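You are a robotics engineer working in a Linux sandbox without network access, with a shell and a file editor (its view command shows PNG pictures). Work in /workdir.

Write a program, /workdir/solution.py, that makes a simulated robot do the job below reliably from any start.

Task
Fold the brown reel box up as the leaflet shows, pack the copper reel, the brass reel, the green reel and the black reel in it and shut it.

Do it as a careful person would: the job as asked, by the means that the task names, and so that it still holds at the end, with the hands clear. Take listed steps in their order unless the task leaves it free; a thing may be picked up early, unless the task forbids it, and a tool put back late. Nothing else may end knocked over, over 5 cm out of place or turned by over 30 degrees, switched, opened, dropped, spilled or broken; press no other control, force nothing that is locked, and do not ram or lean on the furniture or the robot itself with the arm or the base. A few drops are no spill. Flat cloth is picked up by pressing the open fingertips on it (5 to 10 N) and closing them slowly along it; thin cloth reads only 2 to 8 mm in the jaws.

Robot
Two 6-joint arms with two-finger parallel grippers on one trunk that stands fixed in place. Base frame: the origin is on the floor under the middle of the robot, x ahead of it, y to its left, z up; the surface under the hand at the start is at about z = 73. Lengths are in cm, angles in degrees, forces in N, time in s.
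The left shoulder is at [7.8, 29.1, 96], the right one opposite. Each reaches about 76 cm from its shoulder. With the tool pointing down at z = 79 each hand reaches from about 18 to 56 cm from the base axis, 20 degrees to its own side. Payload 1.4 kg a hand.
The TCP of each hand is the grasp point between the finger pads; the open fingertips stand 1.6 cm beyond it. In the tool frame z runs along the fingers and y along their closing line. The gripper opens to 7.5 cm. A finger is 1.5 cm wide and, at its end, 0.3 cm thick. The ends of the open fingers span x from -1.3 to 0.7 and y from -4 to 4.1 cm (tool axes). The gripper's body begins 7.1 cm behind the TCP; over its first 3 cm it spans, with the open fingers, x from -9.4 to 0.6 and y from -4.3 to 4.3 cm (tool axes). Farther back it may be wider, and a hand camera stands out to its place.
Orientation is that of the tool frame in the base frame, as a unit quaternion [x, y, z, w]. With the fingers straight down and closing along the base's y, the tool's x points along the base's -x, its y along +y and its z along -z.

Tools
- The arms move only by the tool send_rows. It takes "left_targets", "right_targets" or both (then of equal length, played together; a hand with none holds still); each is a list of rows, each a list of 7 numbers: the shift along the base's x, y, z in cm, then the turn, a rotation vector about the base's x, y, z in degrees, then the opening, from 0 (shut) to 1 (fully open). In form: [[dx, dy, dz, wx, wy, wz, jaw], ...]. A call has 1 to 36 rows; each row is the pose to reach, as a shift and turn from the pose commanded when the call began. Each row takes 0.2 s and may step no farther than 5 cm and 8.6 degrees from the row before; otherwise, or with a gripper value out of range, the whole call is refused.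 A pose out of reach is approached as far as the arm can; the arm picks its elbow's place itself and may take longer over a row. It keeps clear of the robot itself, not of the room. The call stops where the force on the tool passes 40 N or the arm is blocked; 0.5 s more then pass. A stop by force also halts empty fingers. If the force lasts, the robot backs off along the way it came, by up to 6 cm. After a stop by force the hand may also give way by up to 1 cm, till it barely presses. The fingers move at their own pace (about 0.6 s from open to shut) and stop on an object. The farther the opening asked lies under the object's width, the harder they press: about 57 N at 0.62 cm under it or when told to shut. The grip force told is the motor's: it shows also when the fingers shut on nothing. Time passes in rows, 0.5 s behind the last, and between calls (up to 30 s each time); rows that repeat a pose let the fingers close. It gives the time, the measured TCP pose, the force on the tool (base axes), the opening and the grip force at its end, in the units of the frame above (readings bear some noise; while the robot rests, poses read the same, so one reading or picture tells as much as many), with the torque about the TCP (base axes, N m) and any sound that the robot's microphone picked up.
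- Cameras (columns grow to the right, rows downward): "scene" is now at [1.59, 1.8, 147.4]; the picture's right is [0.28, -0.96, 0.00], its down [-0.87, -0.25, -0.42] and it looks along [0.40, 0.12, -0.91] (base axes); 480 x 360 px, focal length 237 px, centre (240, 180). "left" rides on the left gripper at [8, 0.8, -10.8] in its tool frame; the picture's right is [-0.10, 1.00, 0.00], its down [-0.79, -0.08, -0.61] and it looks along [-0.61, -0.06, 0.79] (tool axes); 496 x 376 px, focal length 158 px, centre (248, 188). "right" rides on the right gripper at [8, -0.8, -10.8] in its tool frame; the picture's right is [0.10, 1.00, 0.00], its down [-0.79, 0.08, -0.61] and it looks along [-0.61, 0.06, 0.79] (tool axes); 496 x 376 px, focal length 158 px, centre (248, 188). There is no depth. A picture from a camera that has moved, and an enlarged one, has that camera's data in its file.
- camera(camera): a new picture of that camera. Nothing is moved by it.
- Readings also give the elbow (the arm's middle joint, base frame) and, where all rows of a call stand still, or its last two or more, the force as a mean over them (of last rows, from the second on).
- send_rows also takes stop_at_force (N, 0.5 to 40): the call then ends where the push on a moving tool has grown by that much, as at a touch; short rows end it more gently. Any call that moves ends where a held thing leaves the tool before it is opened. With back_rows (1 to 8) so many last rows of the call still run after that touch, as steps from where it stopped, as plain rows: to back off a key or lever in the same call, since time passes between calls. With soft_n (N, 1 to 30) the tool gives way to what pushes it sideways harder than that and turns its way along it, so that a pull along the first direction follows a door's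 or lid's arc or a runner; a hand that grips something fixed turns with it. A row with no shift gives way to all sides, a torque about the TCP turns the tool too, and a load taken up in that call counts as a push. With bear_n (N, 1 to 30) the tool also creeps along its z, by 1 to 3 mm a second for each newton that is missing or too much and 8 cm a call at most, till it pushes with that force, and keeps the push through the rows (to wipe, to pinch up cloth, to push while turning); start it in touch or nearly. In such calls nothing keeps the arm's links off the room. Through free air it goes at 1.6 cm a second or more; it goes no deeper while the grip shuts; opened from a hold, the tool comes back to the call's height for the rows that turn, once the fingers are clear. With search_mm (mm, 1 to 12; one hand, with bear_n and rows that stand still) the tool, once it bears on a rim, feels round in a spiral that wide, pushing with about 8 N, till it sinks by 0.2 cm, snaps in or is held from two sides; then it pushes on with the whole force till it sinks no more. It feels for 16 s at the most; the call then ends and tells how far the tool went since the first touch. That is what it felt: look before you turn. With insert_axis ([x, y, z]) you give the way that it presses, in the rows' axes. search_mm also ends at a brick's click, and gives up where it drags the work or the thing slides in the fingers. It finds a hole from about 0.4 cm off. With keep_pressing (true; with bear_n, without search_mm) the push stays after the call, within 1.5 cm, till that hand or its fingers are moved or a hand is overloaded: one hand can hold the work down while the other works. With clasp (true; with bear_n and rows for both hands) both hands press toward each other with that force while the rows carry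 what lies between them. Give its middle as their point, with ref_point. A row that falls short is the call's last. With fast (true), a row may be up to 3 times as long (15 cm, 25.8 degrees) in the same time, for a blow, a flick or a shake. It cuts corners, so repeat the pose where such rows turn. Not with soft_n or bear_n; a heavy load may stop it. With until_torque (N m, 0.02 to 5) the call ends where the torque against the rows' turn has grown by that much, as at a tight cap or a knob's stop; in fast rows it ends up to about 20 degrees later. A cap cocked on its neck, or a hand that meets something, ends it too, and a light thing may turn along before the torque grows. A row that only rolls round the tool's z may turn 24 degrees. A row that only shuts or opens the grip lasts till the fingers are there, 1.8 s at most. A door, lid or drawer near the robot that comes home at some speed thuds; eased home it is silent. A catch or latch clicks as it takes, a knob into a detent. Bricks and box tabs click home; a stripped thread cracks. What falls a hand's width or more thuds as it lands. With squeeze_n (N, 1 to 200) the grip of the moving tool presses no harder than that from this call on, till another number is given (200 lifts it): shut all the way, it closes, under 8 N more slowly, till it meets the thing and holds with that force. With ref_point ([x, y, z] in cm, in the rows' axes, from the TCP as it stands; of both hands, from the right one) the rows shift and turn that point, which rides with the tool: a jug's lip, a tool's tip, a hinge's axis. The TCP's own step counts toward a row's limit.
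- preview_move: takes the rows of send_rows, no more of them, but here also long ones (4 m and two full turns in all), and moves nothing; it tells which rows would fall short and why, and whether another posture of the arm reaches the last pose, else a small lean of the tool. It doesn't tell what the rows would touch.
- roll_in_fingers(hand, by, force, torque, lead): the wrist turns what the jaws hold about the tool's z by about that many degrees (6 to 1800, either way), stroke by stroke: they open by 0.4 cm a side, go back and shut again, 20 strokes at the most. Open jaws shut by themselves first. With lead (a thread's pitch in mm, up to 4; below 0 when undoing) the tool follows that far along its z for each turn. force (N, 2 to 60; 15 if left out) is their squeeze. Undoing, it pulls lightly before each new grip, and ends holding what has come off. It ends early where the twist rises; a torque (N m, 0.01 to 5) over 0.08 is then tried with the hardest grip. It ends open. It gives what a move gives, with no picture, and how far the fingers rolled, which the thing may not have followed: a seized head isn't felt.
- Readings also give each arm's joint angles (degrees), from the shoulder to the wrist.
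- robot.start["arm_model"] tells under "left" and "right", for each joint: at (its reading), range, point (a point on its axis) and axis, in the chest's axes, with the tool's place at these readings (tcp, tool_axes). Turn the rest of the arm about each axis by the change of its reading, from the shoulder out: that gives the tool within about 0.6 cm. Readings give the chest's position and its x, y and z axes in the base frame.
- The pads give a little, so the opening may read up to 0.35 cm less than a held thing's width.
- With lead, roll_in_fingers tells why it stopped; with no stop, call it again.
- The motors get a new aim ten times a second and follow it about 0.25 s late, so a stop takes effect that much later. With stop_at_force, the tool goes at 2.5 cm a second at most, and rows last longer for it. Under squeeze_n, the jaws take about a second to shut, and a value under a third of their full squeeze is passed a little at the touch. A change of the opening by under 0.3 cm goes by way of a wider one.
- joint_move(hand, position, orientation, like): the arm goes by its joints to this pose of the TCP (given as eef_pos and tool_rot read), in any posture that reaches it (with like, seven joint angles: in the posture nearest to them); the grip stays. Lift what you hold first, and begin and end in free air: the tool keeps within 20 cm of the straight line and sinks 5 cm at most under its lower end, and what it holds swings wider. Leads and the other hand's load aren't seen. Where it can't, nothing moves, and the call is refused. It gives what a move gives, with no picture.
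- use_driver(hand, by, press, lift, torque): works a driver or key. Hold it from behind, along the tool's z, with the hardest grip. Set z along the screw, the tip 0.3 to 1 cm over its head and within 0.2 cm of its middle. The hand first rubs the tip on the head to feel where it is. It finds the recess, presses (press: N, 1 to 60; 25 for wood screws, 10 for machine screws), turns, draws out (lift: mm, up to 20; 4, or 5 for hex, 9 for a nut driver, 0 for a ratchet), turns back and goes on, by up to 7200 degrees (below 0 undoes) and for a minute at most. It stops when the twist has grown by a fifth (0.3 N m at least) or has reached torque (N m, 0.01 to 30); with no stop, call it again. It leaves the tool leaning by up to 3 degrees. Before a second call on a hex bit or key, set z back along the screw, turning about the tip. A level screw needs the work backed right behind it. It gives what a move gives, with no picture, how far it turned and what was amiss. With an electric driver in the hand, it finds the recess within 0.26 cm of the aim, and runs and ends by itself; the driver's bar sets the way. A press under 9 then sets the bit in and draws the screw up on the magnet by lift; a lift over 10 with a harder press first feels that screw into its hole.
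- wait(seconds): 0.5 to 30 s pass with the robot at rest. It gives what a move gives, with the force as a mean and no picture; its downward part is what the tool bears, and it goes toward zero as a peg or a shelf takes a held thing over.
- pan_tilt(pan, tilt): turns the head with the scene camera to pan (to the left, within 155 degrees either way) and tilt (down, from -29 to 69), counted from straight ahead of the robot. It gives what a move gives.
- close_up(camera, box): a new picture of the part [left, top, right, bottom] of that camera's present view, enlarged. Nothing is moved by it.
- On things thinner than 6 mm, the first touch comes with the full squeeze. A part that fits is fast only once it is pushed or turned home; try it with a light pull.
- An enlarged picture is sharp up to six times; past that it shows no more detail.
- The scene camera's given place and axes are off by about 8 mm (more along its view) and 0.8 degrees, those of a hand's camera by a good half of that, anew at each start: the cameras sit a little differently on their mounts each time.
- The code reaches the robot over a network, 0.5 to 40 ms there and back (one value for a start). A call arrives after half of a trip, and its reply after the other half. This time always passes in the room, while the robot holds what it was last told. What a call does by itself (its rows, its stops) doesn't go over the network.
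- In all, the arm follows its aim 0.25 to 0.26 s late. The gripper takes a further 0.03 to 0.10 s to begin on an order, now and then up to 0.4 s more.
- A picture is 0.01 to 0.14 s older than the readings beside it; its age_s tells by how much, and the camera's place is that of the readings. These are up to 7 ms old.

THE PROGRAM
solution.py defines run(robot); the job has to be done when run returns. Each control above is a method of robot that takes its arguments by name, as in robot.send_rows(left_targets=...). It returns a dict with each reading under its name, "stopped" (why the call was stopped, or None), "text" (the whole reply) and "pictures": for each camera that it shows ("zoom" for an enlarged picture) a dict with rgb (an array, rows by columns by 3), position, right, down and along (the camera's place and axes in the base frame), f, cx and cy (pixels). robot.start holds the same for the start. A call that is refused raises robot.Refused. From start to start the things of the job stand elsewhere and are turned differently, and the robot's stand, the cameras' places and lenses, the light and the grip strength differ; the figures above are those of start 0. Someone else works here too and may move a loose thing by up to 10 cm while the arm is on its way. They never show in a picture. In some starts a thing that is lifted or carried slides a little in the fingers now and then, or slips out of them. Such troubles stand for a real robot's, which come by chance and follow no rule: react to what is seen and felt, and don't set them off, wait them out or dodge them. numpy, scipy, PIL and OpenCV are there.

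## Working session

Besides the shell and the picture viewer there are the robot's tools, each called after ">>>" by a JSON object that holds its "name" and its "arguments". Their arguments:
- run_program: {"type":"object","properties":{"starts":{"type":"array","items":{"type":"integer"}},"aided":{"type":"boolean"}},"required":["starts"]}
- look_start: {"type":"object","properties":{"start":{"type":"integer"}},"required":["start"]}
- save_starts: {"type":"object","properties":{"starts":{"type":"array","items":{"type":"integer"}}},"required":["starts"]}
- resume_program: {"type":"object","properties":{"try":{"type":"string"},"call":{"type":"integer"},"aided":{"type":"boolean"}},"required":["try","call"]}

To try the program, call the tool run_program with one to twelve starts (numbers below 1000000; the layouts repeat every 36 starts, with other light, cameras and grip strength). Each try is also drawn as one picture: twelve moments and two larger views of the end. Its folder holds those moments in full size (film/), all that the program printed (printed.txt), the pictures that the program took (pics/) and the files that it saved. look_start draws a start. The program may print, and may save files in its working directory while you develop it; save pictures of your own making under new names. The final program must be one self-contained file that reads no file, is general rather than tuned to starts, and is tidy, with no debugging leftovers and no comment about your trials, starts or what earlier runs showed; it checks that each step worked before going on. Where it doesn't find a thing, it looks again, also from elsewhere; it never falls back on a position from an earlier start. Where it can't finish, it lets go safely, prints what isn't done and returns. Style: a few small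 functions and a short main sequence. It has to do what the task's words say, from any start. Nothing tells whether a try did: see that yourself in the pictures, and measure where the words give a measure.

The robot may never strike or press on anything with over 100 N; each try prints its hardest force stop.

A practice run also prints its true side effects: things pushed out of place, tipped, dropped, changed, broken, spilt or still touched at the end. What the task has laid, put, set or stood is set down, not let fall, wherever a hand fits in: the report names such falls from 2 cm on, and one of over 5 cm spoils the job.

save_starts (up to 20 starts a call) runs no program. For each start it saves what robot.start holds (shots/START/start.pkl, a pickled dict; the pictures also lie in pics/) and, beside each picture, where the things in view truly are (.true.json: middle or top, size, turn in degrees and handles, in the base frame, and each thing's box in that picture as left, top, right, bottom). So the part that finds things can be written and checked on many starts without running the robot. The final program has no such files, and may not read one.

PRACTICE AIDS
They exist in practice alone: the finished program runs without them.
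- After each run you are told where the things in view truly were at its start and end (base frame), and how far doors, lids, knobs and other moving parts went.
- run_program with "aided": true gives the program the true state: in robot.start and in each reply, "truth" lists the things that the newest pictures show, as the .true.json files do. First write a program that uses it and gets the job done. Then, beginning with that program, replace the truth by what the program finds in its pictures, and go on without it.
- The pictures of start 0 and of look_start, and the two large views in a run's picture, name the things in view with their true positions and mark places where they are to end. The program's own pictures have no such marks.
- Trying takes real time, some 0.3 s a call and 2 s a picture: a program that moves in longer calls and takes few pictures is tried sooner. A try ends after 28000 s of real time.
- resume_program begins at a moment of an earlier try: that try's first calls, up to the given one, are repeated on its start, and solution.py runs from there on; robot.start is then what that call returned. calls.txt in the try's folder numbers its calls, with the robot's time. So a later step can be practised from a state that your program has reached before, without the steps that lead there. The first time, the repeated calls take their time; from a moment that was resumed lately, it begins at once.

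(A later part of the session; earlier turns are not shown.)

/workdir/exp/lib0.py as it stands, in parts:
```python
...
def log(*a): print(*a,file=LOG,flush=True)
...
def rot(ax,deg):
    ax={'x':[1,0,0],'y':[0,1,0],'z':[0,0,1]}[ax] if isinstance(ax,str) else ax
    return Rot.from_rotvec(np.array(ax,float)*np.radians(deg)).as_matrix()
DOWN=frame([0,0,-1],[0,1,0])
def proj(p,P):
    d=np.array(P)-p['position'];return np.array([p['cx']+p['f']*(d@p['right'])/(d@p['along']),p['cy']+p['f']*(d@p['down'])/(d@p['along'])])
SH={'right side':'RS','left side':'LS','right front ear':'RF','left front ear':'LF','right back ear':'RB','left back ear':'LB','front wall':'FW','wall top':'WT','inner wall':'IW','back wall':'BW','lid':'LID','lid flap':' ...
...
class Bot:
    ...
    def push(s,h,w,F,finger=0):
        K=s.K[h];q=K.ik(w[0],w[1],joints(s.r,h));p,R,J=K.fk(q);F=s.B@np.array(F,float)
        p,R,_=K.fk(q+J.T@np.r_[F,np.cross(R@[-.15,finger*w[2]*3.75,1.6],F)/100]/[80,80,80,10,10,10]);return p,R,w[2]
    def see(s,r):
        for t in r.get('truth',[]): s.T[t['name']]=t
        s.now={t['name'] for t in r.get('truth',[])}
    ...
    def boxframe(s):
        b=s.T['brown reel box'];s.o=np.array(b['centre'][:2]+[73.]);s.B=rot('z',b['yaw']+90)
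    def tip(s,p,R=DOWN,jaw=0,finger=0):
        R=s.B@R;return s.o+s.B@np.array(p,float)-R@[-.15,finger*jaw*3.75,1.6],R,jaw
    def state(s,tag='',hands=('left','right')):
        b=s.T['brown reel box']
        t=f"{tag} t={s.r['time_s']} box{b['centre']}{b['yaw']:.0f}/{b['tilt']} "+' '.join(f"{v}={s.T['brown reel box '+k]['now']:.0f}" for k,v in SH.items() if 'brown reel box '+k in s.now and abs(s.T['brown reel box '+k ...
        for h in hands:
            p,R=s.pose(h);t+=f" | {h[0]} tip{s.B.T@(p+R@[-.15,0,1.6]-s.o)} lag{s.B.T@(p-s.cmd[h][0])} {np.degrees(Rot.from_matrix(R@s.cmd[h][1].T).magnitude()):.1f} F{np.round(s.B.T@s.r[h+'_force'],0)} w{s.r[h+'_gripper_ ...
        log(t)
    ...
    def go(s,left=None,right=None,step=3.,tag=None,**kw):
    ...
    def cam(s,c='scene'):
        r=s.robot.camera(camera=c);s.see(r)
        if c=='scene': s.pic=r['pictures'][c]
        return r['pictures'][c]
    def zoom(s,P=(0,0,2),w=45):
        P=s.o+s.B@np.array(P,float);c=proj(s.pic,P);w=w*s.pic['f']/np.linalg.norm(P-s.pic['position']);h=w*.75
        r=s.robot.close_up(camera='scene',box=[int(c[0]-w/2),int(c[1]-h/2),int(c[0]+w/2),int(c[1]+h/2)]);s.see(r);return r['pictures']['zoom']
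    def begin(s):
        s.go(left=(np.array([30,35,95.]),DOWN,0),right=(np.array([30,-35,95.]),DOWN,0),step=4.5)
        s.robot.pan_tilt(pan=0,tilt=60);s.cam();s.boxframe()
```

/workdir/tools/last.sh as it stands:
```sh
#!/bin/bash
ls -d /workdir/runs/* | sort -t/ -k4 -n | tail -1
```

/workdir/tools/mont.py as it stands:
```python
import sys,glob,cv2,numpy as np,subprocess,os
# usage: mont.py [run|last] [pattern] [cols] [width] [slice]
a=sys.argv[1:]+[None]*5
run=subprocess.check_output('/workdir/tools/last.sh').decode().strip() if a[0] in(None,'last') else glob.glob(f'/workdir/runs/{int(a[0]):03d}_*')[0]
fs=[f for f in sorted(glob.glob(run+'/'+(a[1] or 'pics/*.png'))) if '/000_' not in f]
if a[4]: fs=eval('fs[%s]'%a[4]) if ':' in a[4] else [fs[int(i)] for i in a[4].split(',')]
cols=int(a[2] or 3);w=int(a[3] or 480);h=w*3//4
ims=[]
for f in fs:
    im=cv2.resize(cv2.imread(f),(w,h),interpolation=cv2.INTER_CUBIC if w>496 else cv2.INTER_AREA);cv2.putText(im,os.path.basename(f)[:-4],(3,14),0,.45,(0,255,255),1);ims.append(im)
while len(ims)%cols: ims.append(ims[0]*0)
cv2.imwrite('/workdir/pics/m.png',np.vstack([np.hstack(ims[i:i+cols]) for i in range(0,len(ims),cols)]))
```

```bash
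cd /workdir
cat > exp/e2.py <<'EOF'
def run(robot):
    b=Bot(robot);b.cam();b.boxframe();b.zoom();b.state('start',())
    ang=lambda:b.T['brown reel box right side']['now']
    Rr=rot('x',40)@DOWN;jaw=.5
    P=lambda v,z,F:b.push('right',b.tip([0,v,z],Rr,jaw,-1),F,-1)
    b.go(right=b.tip([0,-16,4],Rr,jaw,-1))
    b.go(right=P(-15.2,0,[0,0,-3]),step=1,tag='down')
    b.go(right=[P(-14.2,0,[0,5,-2])],step=1,tag='in')
    b.go(right=[P(-14.,0,[0,9,-2])],step=1,tag='in')
    robot.close_up(camera='right',box=[165,125,275,207])
    for a in [10,20,30,45,60]:
        c,s=np.cos(np.radians(a)),np.sin(np.radians(a))
        b.go(right=P(-9.15-4.8*c,4.8*s,[0,8*c+2*s,2*c-4*s]),step=1,tag=f'a={a}')
    b.zoom()
    b.go(right=b.tip([0,-17,4],Rr,jaw,-1),tag='out')
    b.r=robot.wait(seconds=5);b.see(b.r);b.state('wait',())
    if ang()<8: return
    for a in [90,120,160]:
        b.go(right=[b.tip([0,-17,2.],Rr)]+[b.tip([0,-9.15-3.8*np.cos(k),3.8*np.sin(k)],Rr) for k in np.radians(np.arange(15,a+1,15))]+[b.push('right',b.tip([0,-9.15-3.8*np.cos(k),3.8*np.sin(k)],Rr),[0,4*np.sin(k),4*np.cos(k)]) for k in[np.radians(a)]],step=1,tag=f'fold {a}')
        b.zoom()
        b.go(right=[b.tip([0,-9.15-3.8*np.cos(k),3.8*np.sin(k)],Rr) for k in np.radians(np.arange(a,44,-15))]+[b.tip([0,-17,2.],Rr)],step=1,tag=f'back')
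        b.r=robot.wait(seconds=10);b.see(b.r);b.state('wait',())
    b.r=robot.wait(seconds=30);b.see(b.r);b.state('wait',())
EOF
cat exp/lib0.py exp/e2.py > solution.py
```

```text
(no output)
```

>>> {"name": "resume_program", "arguments": {"try": "012_start11", "call": 20, "aided": true}}

```text
start 11: the program ran to its end; ended at 44 s after 15 calls; force stops 0; side effects: reel box is still touched; picture: runs/013_start11/film.png
truly, at the start (base frame, cm): brown reel box middle [38.4, -0.5, 73.1], turned -93.0 degrees; copper reel middle [26.1, -39.8, 74.0], turned -164.0 degrees; brown reel box inside top [38.6, -0.5, 73.3], turned -93.0 degrees; brass reel middle [27.3, 18.8, 74.0], turned -94.0 degrees; green reel middle [46.5, -28.7, 74.0], turned -96.0 degrees; black reel middle [35.6, 18.5, 74.0], turned 61.0 degrees; brown reel box left front ear middle [29.8, 11.6, 73.1], turned to -0.0 degrees (shut 90.0, open 0.0); brown reel box left side middle [39.1, 11.2, 73.1], turned to 0.0 degrees (shut 90.0, open 0.0); brown reel box front wall middle [29.2, 0.0, 73.1], turned to -0.0 degrees (shut 90.0, open 0.0); brown reel box wall top middle [26.3, 0.1, 73.1], turned to -0.0 degrees (shut 90.0, open 0.0); brown reel box inner wall middle [23.5, 0.3, 73.1], turned to -0.0 degrees (shut 90.0, open 0.0); brown reel box left back ear middle [48.2, 10.7, 73.1], turned to 0.0 degrees (shut 90.0, open 0.0); brown reel box right front ear middle [28.6, -11.7, 73.1], turned to -0.0 degrees (shut 90.0, open 0.0); brown reel box back wall middle [47.7, -1.0, 73.1], turned to -0.0 degrees (shut 90.0, open 0.0); brown reel box right side middle [37.8, -12.2, 73.1], turned to 0.0 degrees (shut 90.0, open 0.0); brown reel box right back ear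 middle [47.0, -12.7, 73.1], turned to 0.0 degrees (shut 90.0, open 0.0)
truly, at the end (base frame, cm): brown reel box middle [38.4, -0.6, 73.1], turned -93.0 degrees; copper reel middle [26.1, -39.8, 74.0], turned -164.0 degrees; brown reel box inside top [38.6, -0.6, 73.3], turned -93.0 degrees; brass reel middle [27.3, 18.8, 74.0], turned -94.0 degrees; green reel middle [46.5, -28.7, 74.0], turned -96.0 degrees; black reel middle [35.6, 18.5, 74.0], turned 61.0 degrees; brown reel box left side middle [39.0, 11.1, 73.2], turned to 0.1 degrees (shut 90.0, open 0.0); brown reel box right side middle [37.8, -12.3, 73.2], turned to 1.7 degrees (shut 90.0, open 0.0); brown reel box left back ear middle [48.2, 10.6, 73.2], turned to 0.1 degrees (shut 90.0, open 0.0); brown reel box left front ear middle [29.8, 11.6, 73.2], turned to 0.0 degrees (shut 90.0, open 0.0); brown reel box back wall middle [47.7, -1.1, 73.1], turned to 0.1 degrees (shut 90.0, open 0.0); brown reel box front wall middle [29.2, -0.1, 73.2], turned to 0.0 degrees (shut 90.0, open 0.0); brown reel box right front ear middle [28.6, -11.8, 73.2], turned to -0.0 degrees (shut 90.0, open 0.0); brown reel box right back ear middle [47.0, -12.7, 73.2], turned to 0.1 degrees (shut 90.0, open 0.0); brown reel box wall top middle [26.3, 0.0, 73.2], turned to -0.0 degrees (shut 90.0, open 0.0); brown reel box inner wall middle [23.5, 0.2, 73.2], turned to -0.0 degrees (shut 90.0, open 0.0)
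truly, parts that move: brown reel box left front ear turns from 90 (shut) to 0 (open) degrees: -0 at the start, -0 to -0 on the way, 0 at the end; brown reel box left side turns from 90 (shut) to 0 (open) degrees: 0 at the start, 0 to 0.1 on the way, 0.1 at the end; brown reel box front wall turns from 90 (shut) to 0 (open) degrees: -0 at the start, -0 to -0 on the way, 0 at the end; brown reel box wall top turns from 90 (shut) to 0 (open) degrees: -0 at the start, -0 to -0 on the way, -0 at the end; brown reel box inner wall turns from 90 (shut) to 0 (open) degrees: -0 at the start, -0 to -0 on the way, -0 at the end; brown reel box left back ear turns from 90 (shut) to 0 (open) degrees: 0 at the start, 0 to 0.1 on the way, 0.1 at the end; brown reel box right front ear turns from 90 (shut) to 0 (open) degrees: -0 at the start, -0 to -0 on the way, -0 at the end; brown reel box back wall turns from 90 (shut) to 0 (open) degrees: -0 at the start, -0 to 0.1 on the way, 0.1 at the end
```

```bash
cd /workdir; cat $(tools/last.sh)/log.txt; python3 tools/mont.py last 'pics/*.png' 3 480 2:
```

```text
start t=27.9 box[38.4, -0.6, 73.1]-93/0 RS=2
down t=30.9 box[38.4, -0.6, 73.1]-93/0 RS=2 | r tip[ -0.17 -14.4    1.12] lag[ 0.06 -0.13  0.74] 0.8 F[ 1. -0.  1.] w3.78
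in t=32.1 box[38.4, -0.6, 73.1]-93/0 RS=2 | r tip[ -0.44 -11.81   2.  ] lag[-0.27 -0.35  0.33] 0.9 F[-2. -0.  2.] w3.78
in t=33.0 box[38.4, -0.6, 73.1]-93/0 RS=2 | r tip[ -0.47 -10.46   2.74] lag[-0.24 -0.49  0.17] 0.9 F[-1. -0.  0.] w3.78
a=10 t=34.0 box[38.4, -0.6, 73.1]-93/0 RS=2 | r tip[-0.55 -9.99  3.69] lag[-0.54 -0.4  -0.54] 1.1 F[ 0. -1. -1.] w3.78
a=20 t=34.7 box[38.4, -0.6, 73.1]-93/0 RS=2 | r tip[-0.32 -9.85  4.5 ] lag[-0.28 -0.37 -0.32] 0.3 F[ 0.  1. -1.] w3.78
a=30 t=35.5 box[38.4, -0.6, 73.1]-93/0 RS=2 | r tip[-0.43 -9.45  5.21] lag[-0.34 -0.12 -0.08] 0.3 F[-1. -0. -1.] w3.78
a=45 t=36.2 box[38.4, -0.6, 73.1]-93/0 RS=2 | r tip[-0.74 -9.17  5.52] lag[-0.59 -0.16 -0.21] 1.1 F[ 2. -0. -2.] w3.78
a=60 t=37.0 box[38.4, -0.6, 73.1]-93/0 RS=2 | r tip[-0.69 -8.71  5.75] lag[-0.5  -0.09 -0.12] 0.5 F[ 0. -1. -1.] w3.78
out t=38.1 box[38.4, -0.6, 73.1]-93/0 RS=2 | r tip[ -0.31 -15.27   5.14] lag[-0.3   0.29 -0.07] 0.6 F[-2.  0. -1.] w3.78
wait t=43.7 box[38.4, -0.6, 73.1]-93/0 RS=2
```

```bash
cd /workdir && cat > exp/e1.py <<'EOF'
def run(robot):
    b=Bot(robot);b.begin();b.zoom()
    for sg,h,o,name in[(1,'right','left','right side'),(-1,'left','right','left side')][:1]:
      Rl=rot('x',-25*sg)@DOWN
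      b.go(**{o:b.tip([0,5*sg,4],Rl)})
      b.go(**{o:[b.tip([0,5*sg,-.5],Rl),b.push(o,b.tip([0,5*sg,0],Rl),[0,-7*sg,-28])]},step=1,tag='down')
      ang=lambda:b.T['brown reel box '+name]['now']
      for lean,N,jaw,follow,wait in [(8,14,.4,1,15),(8,14,.4,1,0),(8,18,.4,1.3,0)]:
        log('try',lean,N,jaw)
        P=lambda v,z,F,t=0:b.push(h,b.tip([0,v*sg,z],rot('x',sg*(lean-t))@DOWN,jaw,-sg),[F[0],F[1]*sg,F[2]],-sg)
        G=lambda w,**k:b.go(**{h:w},**k)
        G(P(-15,4,[0,0,0]));G(P(-15,0,[0,0,-4]),step=1)
        G([P(-14.3,0,[0,6,-5]),P(-14.3,0,[0,N,-8])],step=1,tag='in')
        for i in range(12):
            a=ang()+8;c,s=np.cos(np.radians(a)),np.sin(np.radians(a));c0,s0=np.cos(np.radians(ang())),np.sin(np.radians(ang()))
            G(P(-9.15-5.1*c,5.1*s,[0,N*c0+4*s0,-N*s0+4*c0],follow*min(ang(),25)),step=1,tag=f'a={a:.0f}')
            if i==1 and wait:
                b.r=robot.wait(seconds=wait);b.see(b.r);b.state('wait',(h,))
            if ang()<a-12 or ang()>45: break
        G([P(-13,6,[0,0,0]),P(-17,7,[0,0,0])],tag='out')
        if ang()>8: break
EOF
cat exp/lib0.py exp/e1.py > solution.py
```

```text
(no output)
```

>>> {"name": "run_program", "arguments": {"starts": [11], "aided": true}}

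```text
start 11: the program ran to its end; ended at 37 s after 15 calls; force stops 0; side effects: reel box is still touched; picture: runs/014_start11/film.png
truly, at the start (base frame, cm): brown reel box middle [38.4, -0.5, 73.1], turned -93.0 degrees; copper reel middle [26.1, -39.8, 74.0], turned -164.0 degrees; brown reel box inside top [38.6, -0.5, 73.3], turned -93.0 degrees; brass reel middle [27.3, 18.8, 74.0], turned -94.0 degrees; green reel middle [46.5, -28.7, 74.0], turned -96.0 degrees; black reel middle [35.6, 18.5, 74.0], turned 61.0 degrees; brown reel box left front ear middle [29.8, 11.6, 73.1], turned to -0.0 degrees (shut 90.0, open 0.0); brown reel box left side middle [39.1, 11.2, 73.1], turned to 0.0 degrees (shut 90.0, open 0.0); brown reel box front wall middle [29.2, 0.0, 73.1], turned to -0.0 degrees (shut 90.0, open 0.0); brown reel box wall top middle [26.3, 0.1, 73.1], turned to -0.0 degrees (shut 90.0, open 0.0); brown reel box inner wall middle [23.5, 0.3, 73.1], turned to -0.0 degrees (shut 90.0, open 0.0); brown reel box left back ear middle [48.2, 10.7, 73.1], turned to 0.0 degrees (shut 90.0, open 0.0); brown reel box right front ear middle [28.6, -11.7, 73.1], turned to -0.0 degrees (shut 90.0, open 0.0); brown reel box back wall middle [47.7, -1.0, 73.1], turned to -0.0 degrees (shut 90.0, open 0.0); brown reel box right side middle [37.8, -12.2, 73.1], turned to 0.0 degrees (shut 90.0, open 0.0); brown reel box right back ear middle [47.0, -12.7, 73.1], turned to 0.0 degrees (shut 90.0, open 0.0)
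truly, at the end (base frame, cm): brown reel box middle [38.4, -0.5, 73.1], turned -93.0 degrees; copper reel middle [26.1, -39.8, 74.0], turned -164.0 degrees; brown reel box inside top [38.6, -0.5, 73.3], turned -93.0 degrees; brass reel middle [27.3, 18.8, 74.0], turned -94.0 degrees; green reel middle [46.5, -28.7, 74.0], turned -96.0 degrees; black reel middle [35.6, 18.5, 74.0], turned 61.0 degrees; brown reel box left side middle [39.1, 11.2, 73.1], turned to 0.1 degrees (shut 90.0, open 0.0); brown reel box right side middle [37.8, -12.0, 74.2], turned to 23.0 degrees (shut 90.0, open 0.0); brown reel box left back ear middle [48.2, 10.7, 73.2], turned to 0.1 degrees (shut 90.0, open 0.0); brown reel box left front ear middle [29.8, 11.7, 73.2], turned to 0.0 degrees (shut 90.0, open 0.0); brown reel box back wall middle [47.7, -1.0, 73.1], turned to 0.1 degrees (shut 90.0, open 0.0); brown reel box front wall middle [29.2, 0.0, 73.2], turned to 0.0 degrees (shut 90.0, open 0.0); brown reel box right front ear middle [28.6, -11.5, 74.1], turned to 0.0 degrees (shut 90.0, open 0.0); brown reel box right back ear middle [47.0, -12.5, 74.1], turned to 0.1 degrees (shut 90.0, open 0.0); brown reel box wall top middle [26.3, 0.1, 73.2], turned to -0.0 degrees (shut 90.0, open 0.0); brown reel box inner wall middle [23.5, 0.3, 73.2], turned to -0.0 degrees (shut 90.0, open 0.0)
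truly, parts that move: brown reel box left front ear turns from 90 (shut) to 0 (open) degrees: -0 at the start, -0 to -0 on the way, 0 at the end; brown reel box left side turns from 90 (shut) to 0 (open) degrees: 0 at the start, 0 to 0.1 on the way, 0.1 at the end; brown reel box front wall turns from 90 (shut) to 0 (open) degrees: -0 at the start, -0 to -0 on the way, 0 at the end; brown reel box wall top turns from 90 (shut) to 0 (open) degrees: -0 at the start, -0 to -0 on the way, -0 at the end; brown reel box inner wall turns from 90 (shut) to 0 (open) degrees: -0 at the start, -0 to -0 on the way, -0 at the end; brown reel box left back ear turns from 90 (shut) to 0 (open) degrees: 0 at the start, 0 to 0.1 on the way, 0.1 at the end; brown reel box right front ear turns from 90 (shut) to 0 (open) degrees: -0 at the start, -0 to -0 on the way, 0 at the end; brown reel box back wall turns from 90 (shut) to 0 (open) degrees: -0 at the start, -0 to 0.1 on the way, 0.1 at the end
```

```bash
cd /workdir; cat $(tools/last.sh)/log.txt
```

```text
down t=9.1 box[38.4, -0.5, 73.1]-93/0  | l tip[0.24 5.29 0.21] lag[ 3.67 -2.44  6.74] 10.1 F[-1.  6. 29.] w0.0
try 8 14 0.4
in t=15.6 box[38.4, -0.5, 73.1]-93/0  | r tip[  0.2  -12.23   0.23] lag[-0.94 -6.11 -0.8 ] 13.2 F[ -1. -12.   7.] w3.07
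a=8 t=16.9 box[38.4, -0.5, 73.1]-93/0 RS=5 | r tip[  0.22 -12.15   0.83] lag[-1.52 -7.03 -3.46] 16.0 F[ -0. -13.  -2.] w3.14
a=13 t=17.7 box[38.4, -0.5, 73.1]-93/0 RS=17 | r tip[  0.21 -11.98   1.67] lag[-1.65 -7.42 -2.42] 15.5 F[ -0. -15.  -0.] w3.14
wait t=33.2 box[38.4, -0.5, 73.1]-93/0 RS=18 | r tip[  0.18 -11.88   1.72] lag[-1.68 -7.32 -2.37] 15.8 F[ -1. -15.   1.] w3.14
a=26 t=34.3 box[38.4, -0.5, 73.1]-93/0 RS=39 | r tip[  0.17 -11.06   3.07] lag[-1.82 -7.59 -0.15] 16.3 F[ -3. -15.   6.] w3.1
a=47 t=35.2 box[38.4, -0.5, 73.1]-93/0 RS=23 | r tip[ 1.22 -5.77  3.24] lag[-0.7  -3.54  0.76] 7.4 F[-2. -2.  0.] w3.01
out t=37.0 box[38.4, -0.5, 73.1]-93/0 RS=23 | r tip[  0.2  -15.53   6.87] lag[ 0.19 -0.   -0.33] 0.6 F[1. 0. 0.] w3.01
```

```bash
cd /workdir
cat > exp/e2.py <<'EOF'
def run(robot):
    b=Bot(robot);b.cam();b.boxframe();b.zoom();b.state('start',())
    Rr=rot('x',40)@DOWN
    for a in [60,90,120,150]:
        b.go(right=[b.tip([0,-17,5.],Rr),b.tip([0,-17,.6],Rr)]+[b.tip([0,-9.15-3.8*np.cos(k),3.8*np.sin(k)],Rr) for k in np.radians(np.arange(10,a+1,10))]+[b.push('right',b.tip([0,-9.15-3.8*np.cos(k),3.8*np.sin(k)],Rr),[0,4*np.sin(k),4*np.cos(k)]) for k in[np.radians(a)]],step=1,tag=f'fold {a}')
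        b.zoom()
        b.go(right=[b.tip([0,-9.15-3.8*np.cos(k),3.8*np.sin(k)],Rr) for k in np.radians(np.arange(a,44,-15))]+[b.tip([0,-17,2.],Rr)],step=1,tag=f'back')
        for w in(3,10,30):
            b.r=robot.wait(seconds=w);b.see(b.r);b.state('wait',())
    b.r=robot.wait(seconds=30);b.see(b.r);b.state('wait',())
EOF
cat exp/lib0.py exp/e2.py > solution.py
```

```text
(no output)
```

>>> {"name": "resume_program", "arguments": {"try": "014_start11", "call": 15, "aided": true}}

```text
start 11: the program ran to its end; ended at 279 s after 27 calls; force stops 0; side effects: reel box is still touched; picture: runs/015_start11/film.png
truly, at the start (base frame, cm): brown reel box middle [38.4, -0.5, 73.1], turned -93.0 degrees; copper reel middle [26.1, -39.8, 74.0], turned -164.0 degrees; brown reel box inside top [38.6, -0.5, 73.3], turned -93.0 degrees; brass reel middle [27.3, 18.8, 74.0], turned -94.0 degrees; green reel middle [46.5, -28.7, 74.0], turned -96.0 degrees; black reel middle [35.6, 18.5, 74.0], turned 61.0 degrees; brown reel box left front ear middle [29.8, 11.6, 73.1], turned to -0.0 degrees (shut 90.0, open 0.0); brown reel box left side middle [39.1, 11.2, 73.1], turned to 0.0 degrees (shut 90.0, open 0.0); brown reel box front wall middle [29.2, 0.0, 73.1], turned to -0.0 degrees (shut 90.0, open 0.0); brown reel box wall top middle [26.3, 0.1, 73.1], turned to -0.0 degrees (shut 90.0, open 0.0); brown reel box inner wall middle [23.5, 0.3, 73.1], turned to -0.0 degrees (shut 90.0, open 0.0); brown reel box left back ear middle [48.2, 10.7, 73.1], turned to 0.0 degrees (shut 90.0, open 0.0); brown reel box right front ear middle [28.6, -11.7, 73.1], turned to -0.0 degrees (shut 90.0, open 0.0); brown reel box back wall middle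 [47.7, -1.0, 73.1], turned to -0.0 degrees (shut 90.0, open 0.0); brown reel box right side middle [37.8, -12.2, 73.1], turned to 0.0 degrees (shut 90.0, open 0.0); brown reel box right back ear middle [47.0, -12.7, 73.1], turned to 0.0 degrees (shut 90.0, open 0.0)
truly, at the end (base frame, cm): brown reel box middle [38.4, -1.0, 73.1], turned -93.0 degrees; copper reel middle [26.1, -39.8, 74.0], turned -164.0 degrees; brown reel box inside top [38.6, -1.0, 73.3], turned -93.0 degrees; brass reel middle [27.3, 18.8, 74.0], turned -94.0 degrees; green reel middle [46.5, -28.7, 74.0], turned -96.0 degrees; black reel middle [35.6, 18.5, 74.0], turned 61.0 degrees; brown reel box left side middle [39.0, 10.8, 73.2], turned to 0.3 degrees (shut 90.0, open 0.0); brown reel box right side middle [38.0, -10.9, 75.6], turned to 71.0 degrees (shut 90.0, open 0.0); brown reel box left back ear middle [48.1, 10.3, 73.2], turned to 0.2 degrees (shut 90.0, open 0.0); brown reel box left front ear middle [29.7, 11.2, 73.2], turned to 0.0 degrees (shut 90.0, open 0.0); brown reel box back wall middle [47.6, -1.4, 73.1], turned to 0.1 degrees (shut 90.0, open 0.0); brown reel box front wall middle [29.2, -0.5, 73.2], turned to 0.0 degrees (shut 90.0, open 0.0); brown reel box right front ear middle [28.7, -10.5, 75.5], turned to -1.0 degrees (shut 90.0, open 0.0); brown reel box right back ear middle [47.1, -11.4, 75.5], turned to -1.0 degrees (shut 90.0, open 0.0); brown reel box wall top middle [26.3, -0.4, 73.2], turned to -0.0 degrees (shut 90.0, open 0.0); brown reel box inner wall middle [23.5, -0.3, 73.2], turned to -0.0 degrees (shut 90.0, open 0.0)
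truly, parts that move: brown reel box left front ear turns from 90 (shut) to 0 (open) degrees: -0 at the start, -0 to -0 on the way, 0 at the end; brown reel box left side turns from 90 (shut) to 0 (open) degrees: 0 at the start, 0 to 0.3 on the way, 0.3 at the end; brown reel box front wall turns from 90 (shut) to 0 (open) degrees: -0 at the start, -0 to -0 on the way, 0 at the end; brown reel box wall top turns from 90 (shut) to 0 (open) degrees: -0 at the start, -0 to -0 on the way, -0 at the end; brown reel box inner wall turns from 90 (shut) to 0 (open) degrees: -0 at the start, -0 to -0 on the way, -0 at the end; brown reel box left back ear turns from 90 (shut) to 0 (open) degrees: 0 at the start, 0 to 0.2 on the way, 0.2 at the end; brown reel box right front ear turns from 90 (shut) to 0 (open) degrees: -0 at the start, -3.5 to -0 on the way, -1 at the end; brown reel box back wall turns from 90 (shut) to 0 (open) degrees: -0 at the start, -0 to 0.1 on the way, 0.1 at the end
```

```bash
cd /workdir; cat $(tools/last.sh)/log.txt; python3 tools/mont.py last 'pics/*.png' 4 400 2:
```

```text
start t=37.0 box[38.4, -0.5, 73.1]-93/0 RS=23
fold 60 t=42.0 box[38.4, -0.5, 73.1]-93/0 RS=61 | r tip[  0.05 -11.2    3.51] lag[-0.14 -1.56 -1.09] 3.4 F[ 0. -4. -1.] w0.0
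back t=44.4 box[38.4, -0.5, 73.1]-93/0 RS=28 | r tip[ -0.14 -17.05   2.59] lag[-0.14 -0.05  0.58] 0.6 F[-2.  0.  0.] w0.0
wait t=47.9 box[38.4, -0.5, 73.1]-93/0 RS=28
wait t=58.4 box[38.4, -0.6, 73.1]-93/0 RS=28
wait t=89.0 box[38.4, -0.6, 73.1]-93/0 RS=28
fold 90 t=94.1 box[38.4, -0.6, 73.1]-93/0 RS=81 | r tip[-0.32 -9.73  3.22] lag[-0.39 -1.78 -1.35] 4.5 F[-1. -4.  0.] w0.0
back t=96.9 box[38.4, -0.6, 73.1]-93/0 RS=39 | r tip[ -0.01 -16.9    2.55] lag[-0.02  0.09  0.54] 0.7 F[-1.  1.  1.] w0.0
wait t=100.4 box[38.4, -0.6, 73.1]-93/0 RS=39
wait t=110.9 box[38.4, -0.7, 73.1]-93/0 RS=39
wait t=141.5 box[38.4, -0.7, 73.1]-93/0 RS=39
fold 120 t=147.0 box[38.4, -0.7, 73.1]-93/0 RS=112 | r tip[-0.57 -8.    3.03] lag[-0.46 -1.43 -0.28] 2.7 F[-1. -4.  0.] w0.0
back t=150.0 box[38.4, -0.7, 73.1]-93/0 RS=56 | r tip[ -0.06 -17.11   2.5 ] lag[-0.07 -0.11  0.49] 0.5 F[-1.  1.  1.] w0.0
wait t=153.5 box[38.4, -0.7, 73.1]-93/0 RS=56
wait t=164.0 box[38.4, -0.8, 73.1]-93/0 RS=56
wait t=194.6 box[38.4, -0.8, 73.1]-93/0 RS=56
fold 150 t=200.9 box[38.4, -0.8, 73.1]-93/0 RS=136 RF=-3 RB=-3 | r tip[-0.81 -6.79  2.28] lag[-0.44 -0.83  1.15] 1.7 F[-1. -5.  3.] w0.0
back t=204.3 box[38.4, -0.8, 73.1]-93/0 RS=71 RF=-1 RB=-1 | r tip[  0.03 -17.04   2.46] lag[ 0.03 -0.04  0.45] 0.7 F[-1.  1.  2.] w0.0
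wait t=207.8 box[38.4, -0.8, 73.1]-93/0 RS=71 RF=-1 RB=-1
wait t=218.4 box[38.4, -0.8, 73.1]-93/0 RS=71 RF=-1 RB=-1
wait t=248.9 box[38.4, -0.9, 73.1]-93/0 RS=71 RF=-1 RB=-1
wait t=279.4 box[38.4, -1.0, 73.1]-93/0 RS=71 RF=-1 RB=-1
```

View /workdir/pics/m.png

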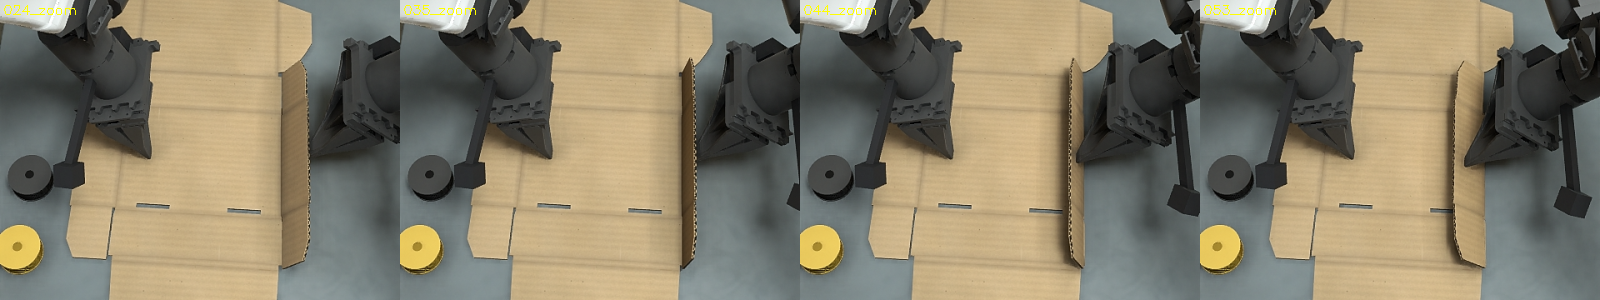

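```bash
cd /workdir
cat > exp/e2.py <<'EOF'
def run(robot):
    b=Bot(robot);b.cam();b.boxframe();b.zoom();b.state('start',())
    Rr=rot('x',30)@DOWN
    T=lambda a,r=3.8:b.tip([0,-9.15-r*np.cos(np.radians(a)),r*np.sin(np.radians(a))],Rr)
    b.go(right=[b.tip([0,-17,5.],Rr),b.tip([0,-17,.6],Rr),T(10),T(30)],step=1.5)
    for a,w,F in [(135,0,4),(135,0,4),(135,8,4),(165,0,5),(180,0,8),(180,0,20)]:
        k=np.radians(a)
        b.go(right=[T(k) for k in np.arange(45,a+1,15)]+[b.push('right',T(a),[0,F*np.sin(k),F*np.cos(k)])],step=1.5,tag=f'fold {a}')
        if w: b.r=robot.wait(seconds=w);b.see(b.r);b.state('wait',('right',))
        b.go(right=[T(k) for k in np.arange(a,44,-22)],step=2,tag=f'back')
EOF
cat exp/lib0.py exp/e2.py > solution.py
```

```text
(no output)
```

>>> {"name": "resume_program", "arguments": {"try": "014_start11", "call": 15, "aided": true}}

```text
start 11: the program ran to its end; ended at 75 s after 16 calls; force stops 0; side effects: reel box is still touched; picture: runs/016_start11/film.png
truly, at the start (base frame, cm): brown reel box middle [38.4, -0.5, 73.1], turned -93.0 degrees; copper reel middle [26.1, -39.8, 74.0], turned -164.0 degrees; brown reel box inside top [38.6, -0.5, 73.3], turned -93.0 degrees; brass reel middle [27.3, 18.8, 74.0], turned -94.0 degrees; green reel middle [46.5, -28.7, 74.0], turned -96.0 degrees; black reel middle [35.6, 18.5, 74.0], turned 61.0 degrees; brown reel box left front ear middle [29.8, 11.6, 73.1], turned to -0.0 degrees (shut 90.0, open 0.0); brown reel box left side middle [39.1, 11.2, 73.1], turned to 0.0 degrees (shut 90.0, open 0.0); brown reel box front wall middle [29.2, 0.0, 73.1], turned to -0.0 degrees (shut 90.0, open 0.0); brown reel box wall top middle [26.3, 0.1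, 73.1], turned to -0.0 degrees (shut 90.0, open 0.0); brown reel box inner wall middle [23.5, 0.3, 73.1], turned to -0.0 degrees (shut 90.0, open 0.0); brown reel box left back ear middle [48.2, 10.7, 73.1], turned to 0.0 degrees (shut 90.0, open 0.0); brown reel box right front ear middle [28.6, -11.7, 73.1], turned to -0.0 degrees (shut 90.0, open 0.0); brown reel box back wall middle [47.7, -1.0, 73.1], turned to -0.0 degrees (shut 90.0, open 0.0); brown reel box right side middle [37.8, -12.2, 73.1], turned to 0.0 degrees (shut 90.0, open 0.0); brown reel box right back ear middle [47.0, -12.7, 73.1], turned to 0.0 degrees (shut 90.0, open 0.0)
truly, at the end (base frame, cm): brown reel box middle [38.4, -0.5, 73.1], turned -93.0 degrees; copper reel middle [26.1, -39.8, 74.0], turned -164.0 degrees; brown reel box inside top [38.6, -0.6, 73.3], turned -93.0 degrees; brass reel middle [27.3, 18.8, 74.0], turned -94.0 degrees; green reel middle [46.5, -28.7, 74.0], turned -96.0 degrees; black reel middle [35.6, 18.5, 74.0], turned 61.0 degrees; brown reel box right side middle [37.9, -9.8, 75.7], turned to 88.5 degrees (shut 90.0, open 0.0); brown reel box left side middle [39.1, 11.2, 73.2], turned to 0.1 degrees (shut 90.0, open 0.0); brown reel box right front ear middle [29.2, -11.0, 75.7], turned to -35.8 degrees (shut 90.0, open 0.0); brown reel box right back ear middle [46.5, -11.9, 75.7], turned to -35.8 degrees (shut 90.0, open 0.0); brown reel box left back ear middle [48.2, 10.6, 73.2], turned to 0.1 degrees (shut 90.0, open 0.0); brown reel box left front ear middle [29.8, 11.6, 73.2], turned to 0.0 degrees (shut 90.0, open 0.0); brown reel box back wall middle [47.7, -1.0, 73.1], turned to 0.1 degrees (shut 90.0, open 0.0); brown reel box front wall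 middle [29.2, -0.1, 73.2], turned to 0.0 degrees (shut 90.0, open 0.0); brown reel box wall top middle [26.3, 0.1, 73.2], turned to -0.0 degrees (shut 90.0, open 0.0); brown reel box inner wall middle [23.5, 0.2, 73.2], turned to -0.0 degrees (shut 90.0, open 0.0)
truly, parts that move: brown reel box left front ear turns from 90 (shut) to 0 (open) degrees: -0 at the start, -0 to -0 on the way, 0 at the end; brown reel box left side turns from 90 (shut) to 0 (open) degrees: 0 at the start, 0 to 0.1 on the way, 0.1 at the end; brown reel box front wall turns from 90 (shut) to 0 (open) degrees: -0 at the start, -0 to -0 on the way, 0 at the end; brown reel box wall top turns from 90 (shut) to 0 (open) degrees: -0 at the start, -0 to -0 on the way, -0 at the end; brown reel box inner wall turns from 90 (shut) to 0 (open) degrees: -0 at the start, -0 to -0 on the way, -0 at the end; brown reel box left back ear turns from 90 (shut) to 0 (open) degrees: 0 at the start, 0 to 0.1 on the way, 0.1 at the end; brown reel box right front ear turns from 90 (shut) to 0 (open) degrees: -0 at the start, -53.7 to -0 on the way, -35.8 at the end; brown reel box back wall turns from 90 (shut) to 0 (open) degrees: -0 at the start, -0 to 0.1 on the way, 0.1 at the end
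```

```bash
cd /workdir; cat $(tools/last.sh)/log.txt
```

```text
start t=37.0 box[38.4, -0.5, 73.1]-93/0 RS=23
fold 135 t=41.9 box[38.4, -0.5, 73.1]-93/0 RS=34 | r tip[  0.01 -12.99   2.49] lag[ 0.1  -6.79  0.19] 12.6 F[ -1. -23.  13.] w0.0
back t=43.5 box[38.4, -0.5, 73.1]-93/0 RS=43 | r tip[  0.06 -12.87   3.01] lag[ 0.05 -1.05  0.28] 3.2 F[-0. -2.  2.] w0.0
fold 135 t=45.6 box[38.4, -0.5, 73.1]-93/0 RS=118 | r tip[-0.38 -7.69  2.54] lag[-0.27 -1.73  0.14] 3.2 F[-2. -5.  2.] w0.0
back t=47.1 box[38.4, -0.5, 73.1]-93/0 RS=59 | r tip[ -0.24 -11.64   2.84] lag[-0.22  0.11  0.07] 0.7 F[ 0.  0. -1.] w0.0
fold 135 t=49.3 box[38.4, -0.5, 73.1]-93/0 RS=124 | r tip[-0.51 -7.11  2.84] lag[-0.39 -1.19  0.42] 1.5 F[-1. -4.  2.] w0.0
wait t=57.8 box[38.4, -0.5, 73.1]-93/0 RS=126 | r tip[-0.49 -7.03  2.8 ] lag[-0.37 -1.11  0.38] 1.6 F[-1. -3.  2.] w0.0
back t=59.4 box[38.4, -0.5, 73.1]-93/0 RS=74 | r tip[ -0.14 -11.63   3.07] lag[-0.14  0.11  0.29] 0.2 F[2. 1. 1.] w0.0
fold 165 t=62.0 box[38.4, -0.5, 73.1]-93/0 RS=140 RF=-10 RB=-10 | r tip[-0.65 -6.21  2.25] lag[-0.1  -0.21  2.45] 2.6 F[-4. -8. 12.] w0.0
back t=63.7 box[38.4, -0.5, 73.1]-93/0 RS=78 | r tip[ -0.16 -11.23   3.12] lag[-0.15  0.11  0.01] 0.3 F[ 0.  0. -1.] w0.0
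fold 180 t=66.9 box[38.4, -0.5, 73.1]-93/0 RS=146 RF=-23 RB=-23 | r tip[-0.59 -6.05  1.89] lag[0.6  1.12 4.22] 6.6 F[-2. -6. 16.] w0.0
back t=69.0 box[38.4, -0.5, 73.1]-93/0 RS=82 RF=-9 RB=-9 | r tip[ -0.36 -11.44   3.04] lag[-0.35  0.25  0.22] 0.6 F[ 1.  2. -0.] w0.0
fold 180 t=72.8 box[38.4, -0.5, 73.1]-93/0 RS=155 RF=-54 RB=-54 | r tip[-0.78 -5.89  1.25] lag[2.38 4.28 6.65] 14.9 F[-1. -0. 25.] w0.0
back t=75.3 box[38.4, -0.5, 73.1]-93/0 RS=88 RF=-36 RB=-36 | r tip[ -0.04 -11.41   3.33] lag[-0.03  0.28  0.5 ] 0.3 F[1. 0. 0.] w0.0
```

```bash
cd /workdir
cat > tools/rect.py <<'EOF'
import json,cv2,numpy as np
from scipy.optimize import least_squares
from scipy.spatial.transform import Rotation as Rot
def load(n):
    c=json.load(open(f'runs/003_start5/pics/{n}_zoom.json'));c={k:np.array(v) for k,v in c.items()};c['im']=cv2.imread(f'runs/003_start5/pics/{n}_zoom.png');return c
def proj(p,P):
    d=P-p['position'];return np.stack([p['cx']+p['f']*(d@p['right'])/(d@p['along']),p['cy']+p['f']*(d@p['down'])/(d@p['along'])],-1)
A,B=load('007'),load('008')
# crease crossings picked in the two close-ups
obs=[(A,[-6.5,9.15],(229/2,(1017-720)/2)),(A,[-6.5,-9.15],(746/2,(914-720)/2)),(B,[6.5,9.15],((1184-960)/2,(1285-720)/2)),(B,[6.5,-9.15],((1667-960)/2,(1195-720)/2)),(A,[-6.32,14.27],(85/2,(1043-720)/2)),(A,[-6.32,-14.27],(880/2,(887-720)/2)),(B,[6.32,14.27],((1050-960)/2,(1311-720)/2)),(B,[6.32,-14.27],((1798-960)/2,(1174-720)/2))]
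def W(x,P): return Rot.from_rotvec([0,0,x[3]]).apply(P.reshape(-1,3)).reshape(P.shape)+x[:3]
r=least_squares(lambda x:np.concatenate([proj(c,W(x,np.array(p+[.3])))-q for c,p,q in obs]),[41.9,-16.9,73,np.radians(-12)]);print(r.x,np.abs(r.fun).max())
s=30;u=np.arange(30,-19,-1/s);v=np.arange(15.5,-15.5,-1/s);V,U=np.meshgrid(v,u);P=W(r.x,np.stack([U,V,U*0+.3],-1))
o=[cv2.remap(c['im'],*(proj(c,P)-.5).astype(np.float32).transpose(2,0,1),cv2.INTER_CUBIC) for c in(A,B)]
im=np.where((U<1)[...,None],o[0],o[1]).copy()
for k in range(-18,30):
    y=int((30-k)*s)
    for j in range(-15,16): cv2.circle(im,(int((15.5-j)*s),y),1 if k%5 or j%5 else 3,(255,0,0),-1)
    cv2.putText(im,str(k),(455,y+4),0,.4,(0,0,160),1)
cv2.imwrite('pics/rect.png',im)
g=np.where((U<1)[...,None],o[0],o[1]).astype(int);m=((g[...,2]-g[...,0])>35).astype(np.uint8)
cs,h=cv2.findContours(m,cv2.RETR_CCOMP,cv2.CHAIN_APPROX_NONE)
for c in cs:
    if len(c)>150: print([(round(30-y/s,2),round(15.5-x/s,2)) for x,y in cv2.approxPolyDP(c,2.6,True)[:,0].tolist()])
EOF
python3 tools/rect.py; for g in egl osmesa; do MUJOCO_GL=$g python3 -c "
import mujoco;print(mujoco.__version__)
m=mujoco.MjModel.from_xml_string('<mujoco><worldbody><geom size=\"1\"/></worldbody></mujoco>');r=mujoco.Renderer(m);print('ok')" 2>&1 | tail -1; done; which gcc g++ cc
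```

```text
[ 42.27957215 -16.67383271  73.59458804  -0.21274931] 1.3400847964028486
[(28.47, 7.03), (24.5, 8.17), (24.23, 8.33), (24.07, 8.83), (23.5, 8.9), (21.97, 12.8), (21.77, 13.03), (17.43, 13.03), (16.87, 12.87), (15.57, 12.2), (13.8, 10.97), (12.73, 9.7), (12.53, 8.87), (11.97, 8.8), (11.77, 9.17), (6.77, 9.13), (6.4, 9.3), (6.67, 9.53), (11.33, 9.5), (12.23, 9.6), (12.23, 13.07), (10.27, 14.07), (6.53, 14.03), (6.2, 14.23), (-6.3, 14.2), (-6.5, 14.0), (-10.37, 13.97), (-12.27, 12.97), (-12.27, 9.5), (-6.47, 9.47), (-6.4, 9.27), (-6.73, 9.13), (-7.3, 9.27), (-11.73, 9.23), (-11.97, 8.8), (-17.3, 8.43), (-17.3, 6.8), (-17.6, 6.47), (-17.6, 3.5), (-17.3, 3.23), (-17.27, -3.2), (-17.6, -3.57), (-17.6, -6.37), (-17.27, -7.0), (-17.27, -8.53), (-11.97, -8.83), (-11.77, -9.27), (-6.5, -9.2), (-6.4, -9.33), (-6.5, -9.47), (-12.27, -9.53), (-12.27, -12.97), (-10.3, -14.0), (-6.6, -13.97), (-6.03, -14.2), (0.73, -14.17), (1.0, -13.1), (1.03, -14.17), (6.23, -14.17), (6.47, -13.97), (10.2, -13.97), (12.17, -12.93), (12.17, -9.5), (6.53, -9.47), (6.37, -9.23), (6.73, -9.07), (11.6, -9.1), (11.8, -9.03), (11.93, -8.7), (12.43, -8.77), (12.6, -9.5), (13.13, -10.3), (14.07, -11.17), (15.4, -12.03), (17.2, -12.9), (21.73, -12.87), (23.47, -8.73), (24.1, -8.63), (24.13, -8.23), (24.33, -8.07), (28.4, -6.93)]
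[(-5.93, -3.17), (-5.73, -3.27), (-5.7, -3.87), (-5.73, -6.83), (-6.13, -6.87), (-6.23, -6.77), (-6.23, -3.3)]
[(-5.93, 6.9), (-5.7, 6.73), (-5.7, 3.33), (-5.83, 3.17), (-6.1, 3.17), (-6.23, 3.3), (-6.23, 6.77)]
AttributeError: 'NoneType' object has no attribute 'eglQueryString'
AttributeError: 'NoneType' object has no attribute 'glGetError'which: no gcc in (/usr/local/sbin:/usr/local/bin:/usr/sbin:/usr/bin:/sbin:/bin)
which: no g++ in (/usr/local/sbin:/usr/local/bin:/usr/sbin:/usr/bin:/sbin:/bin)
which: no cc in (/usr/local/sbin:/usr/local/bin:/usr/sbin:/usr/bin:/sbin:/bin)
```

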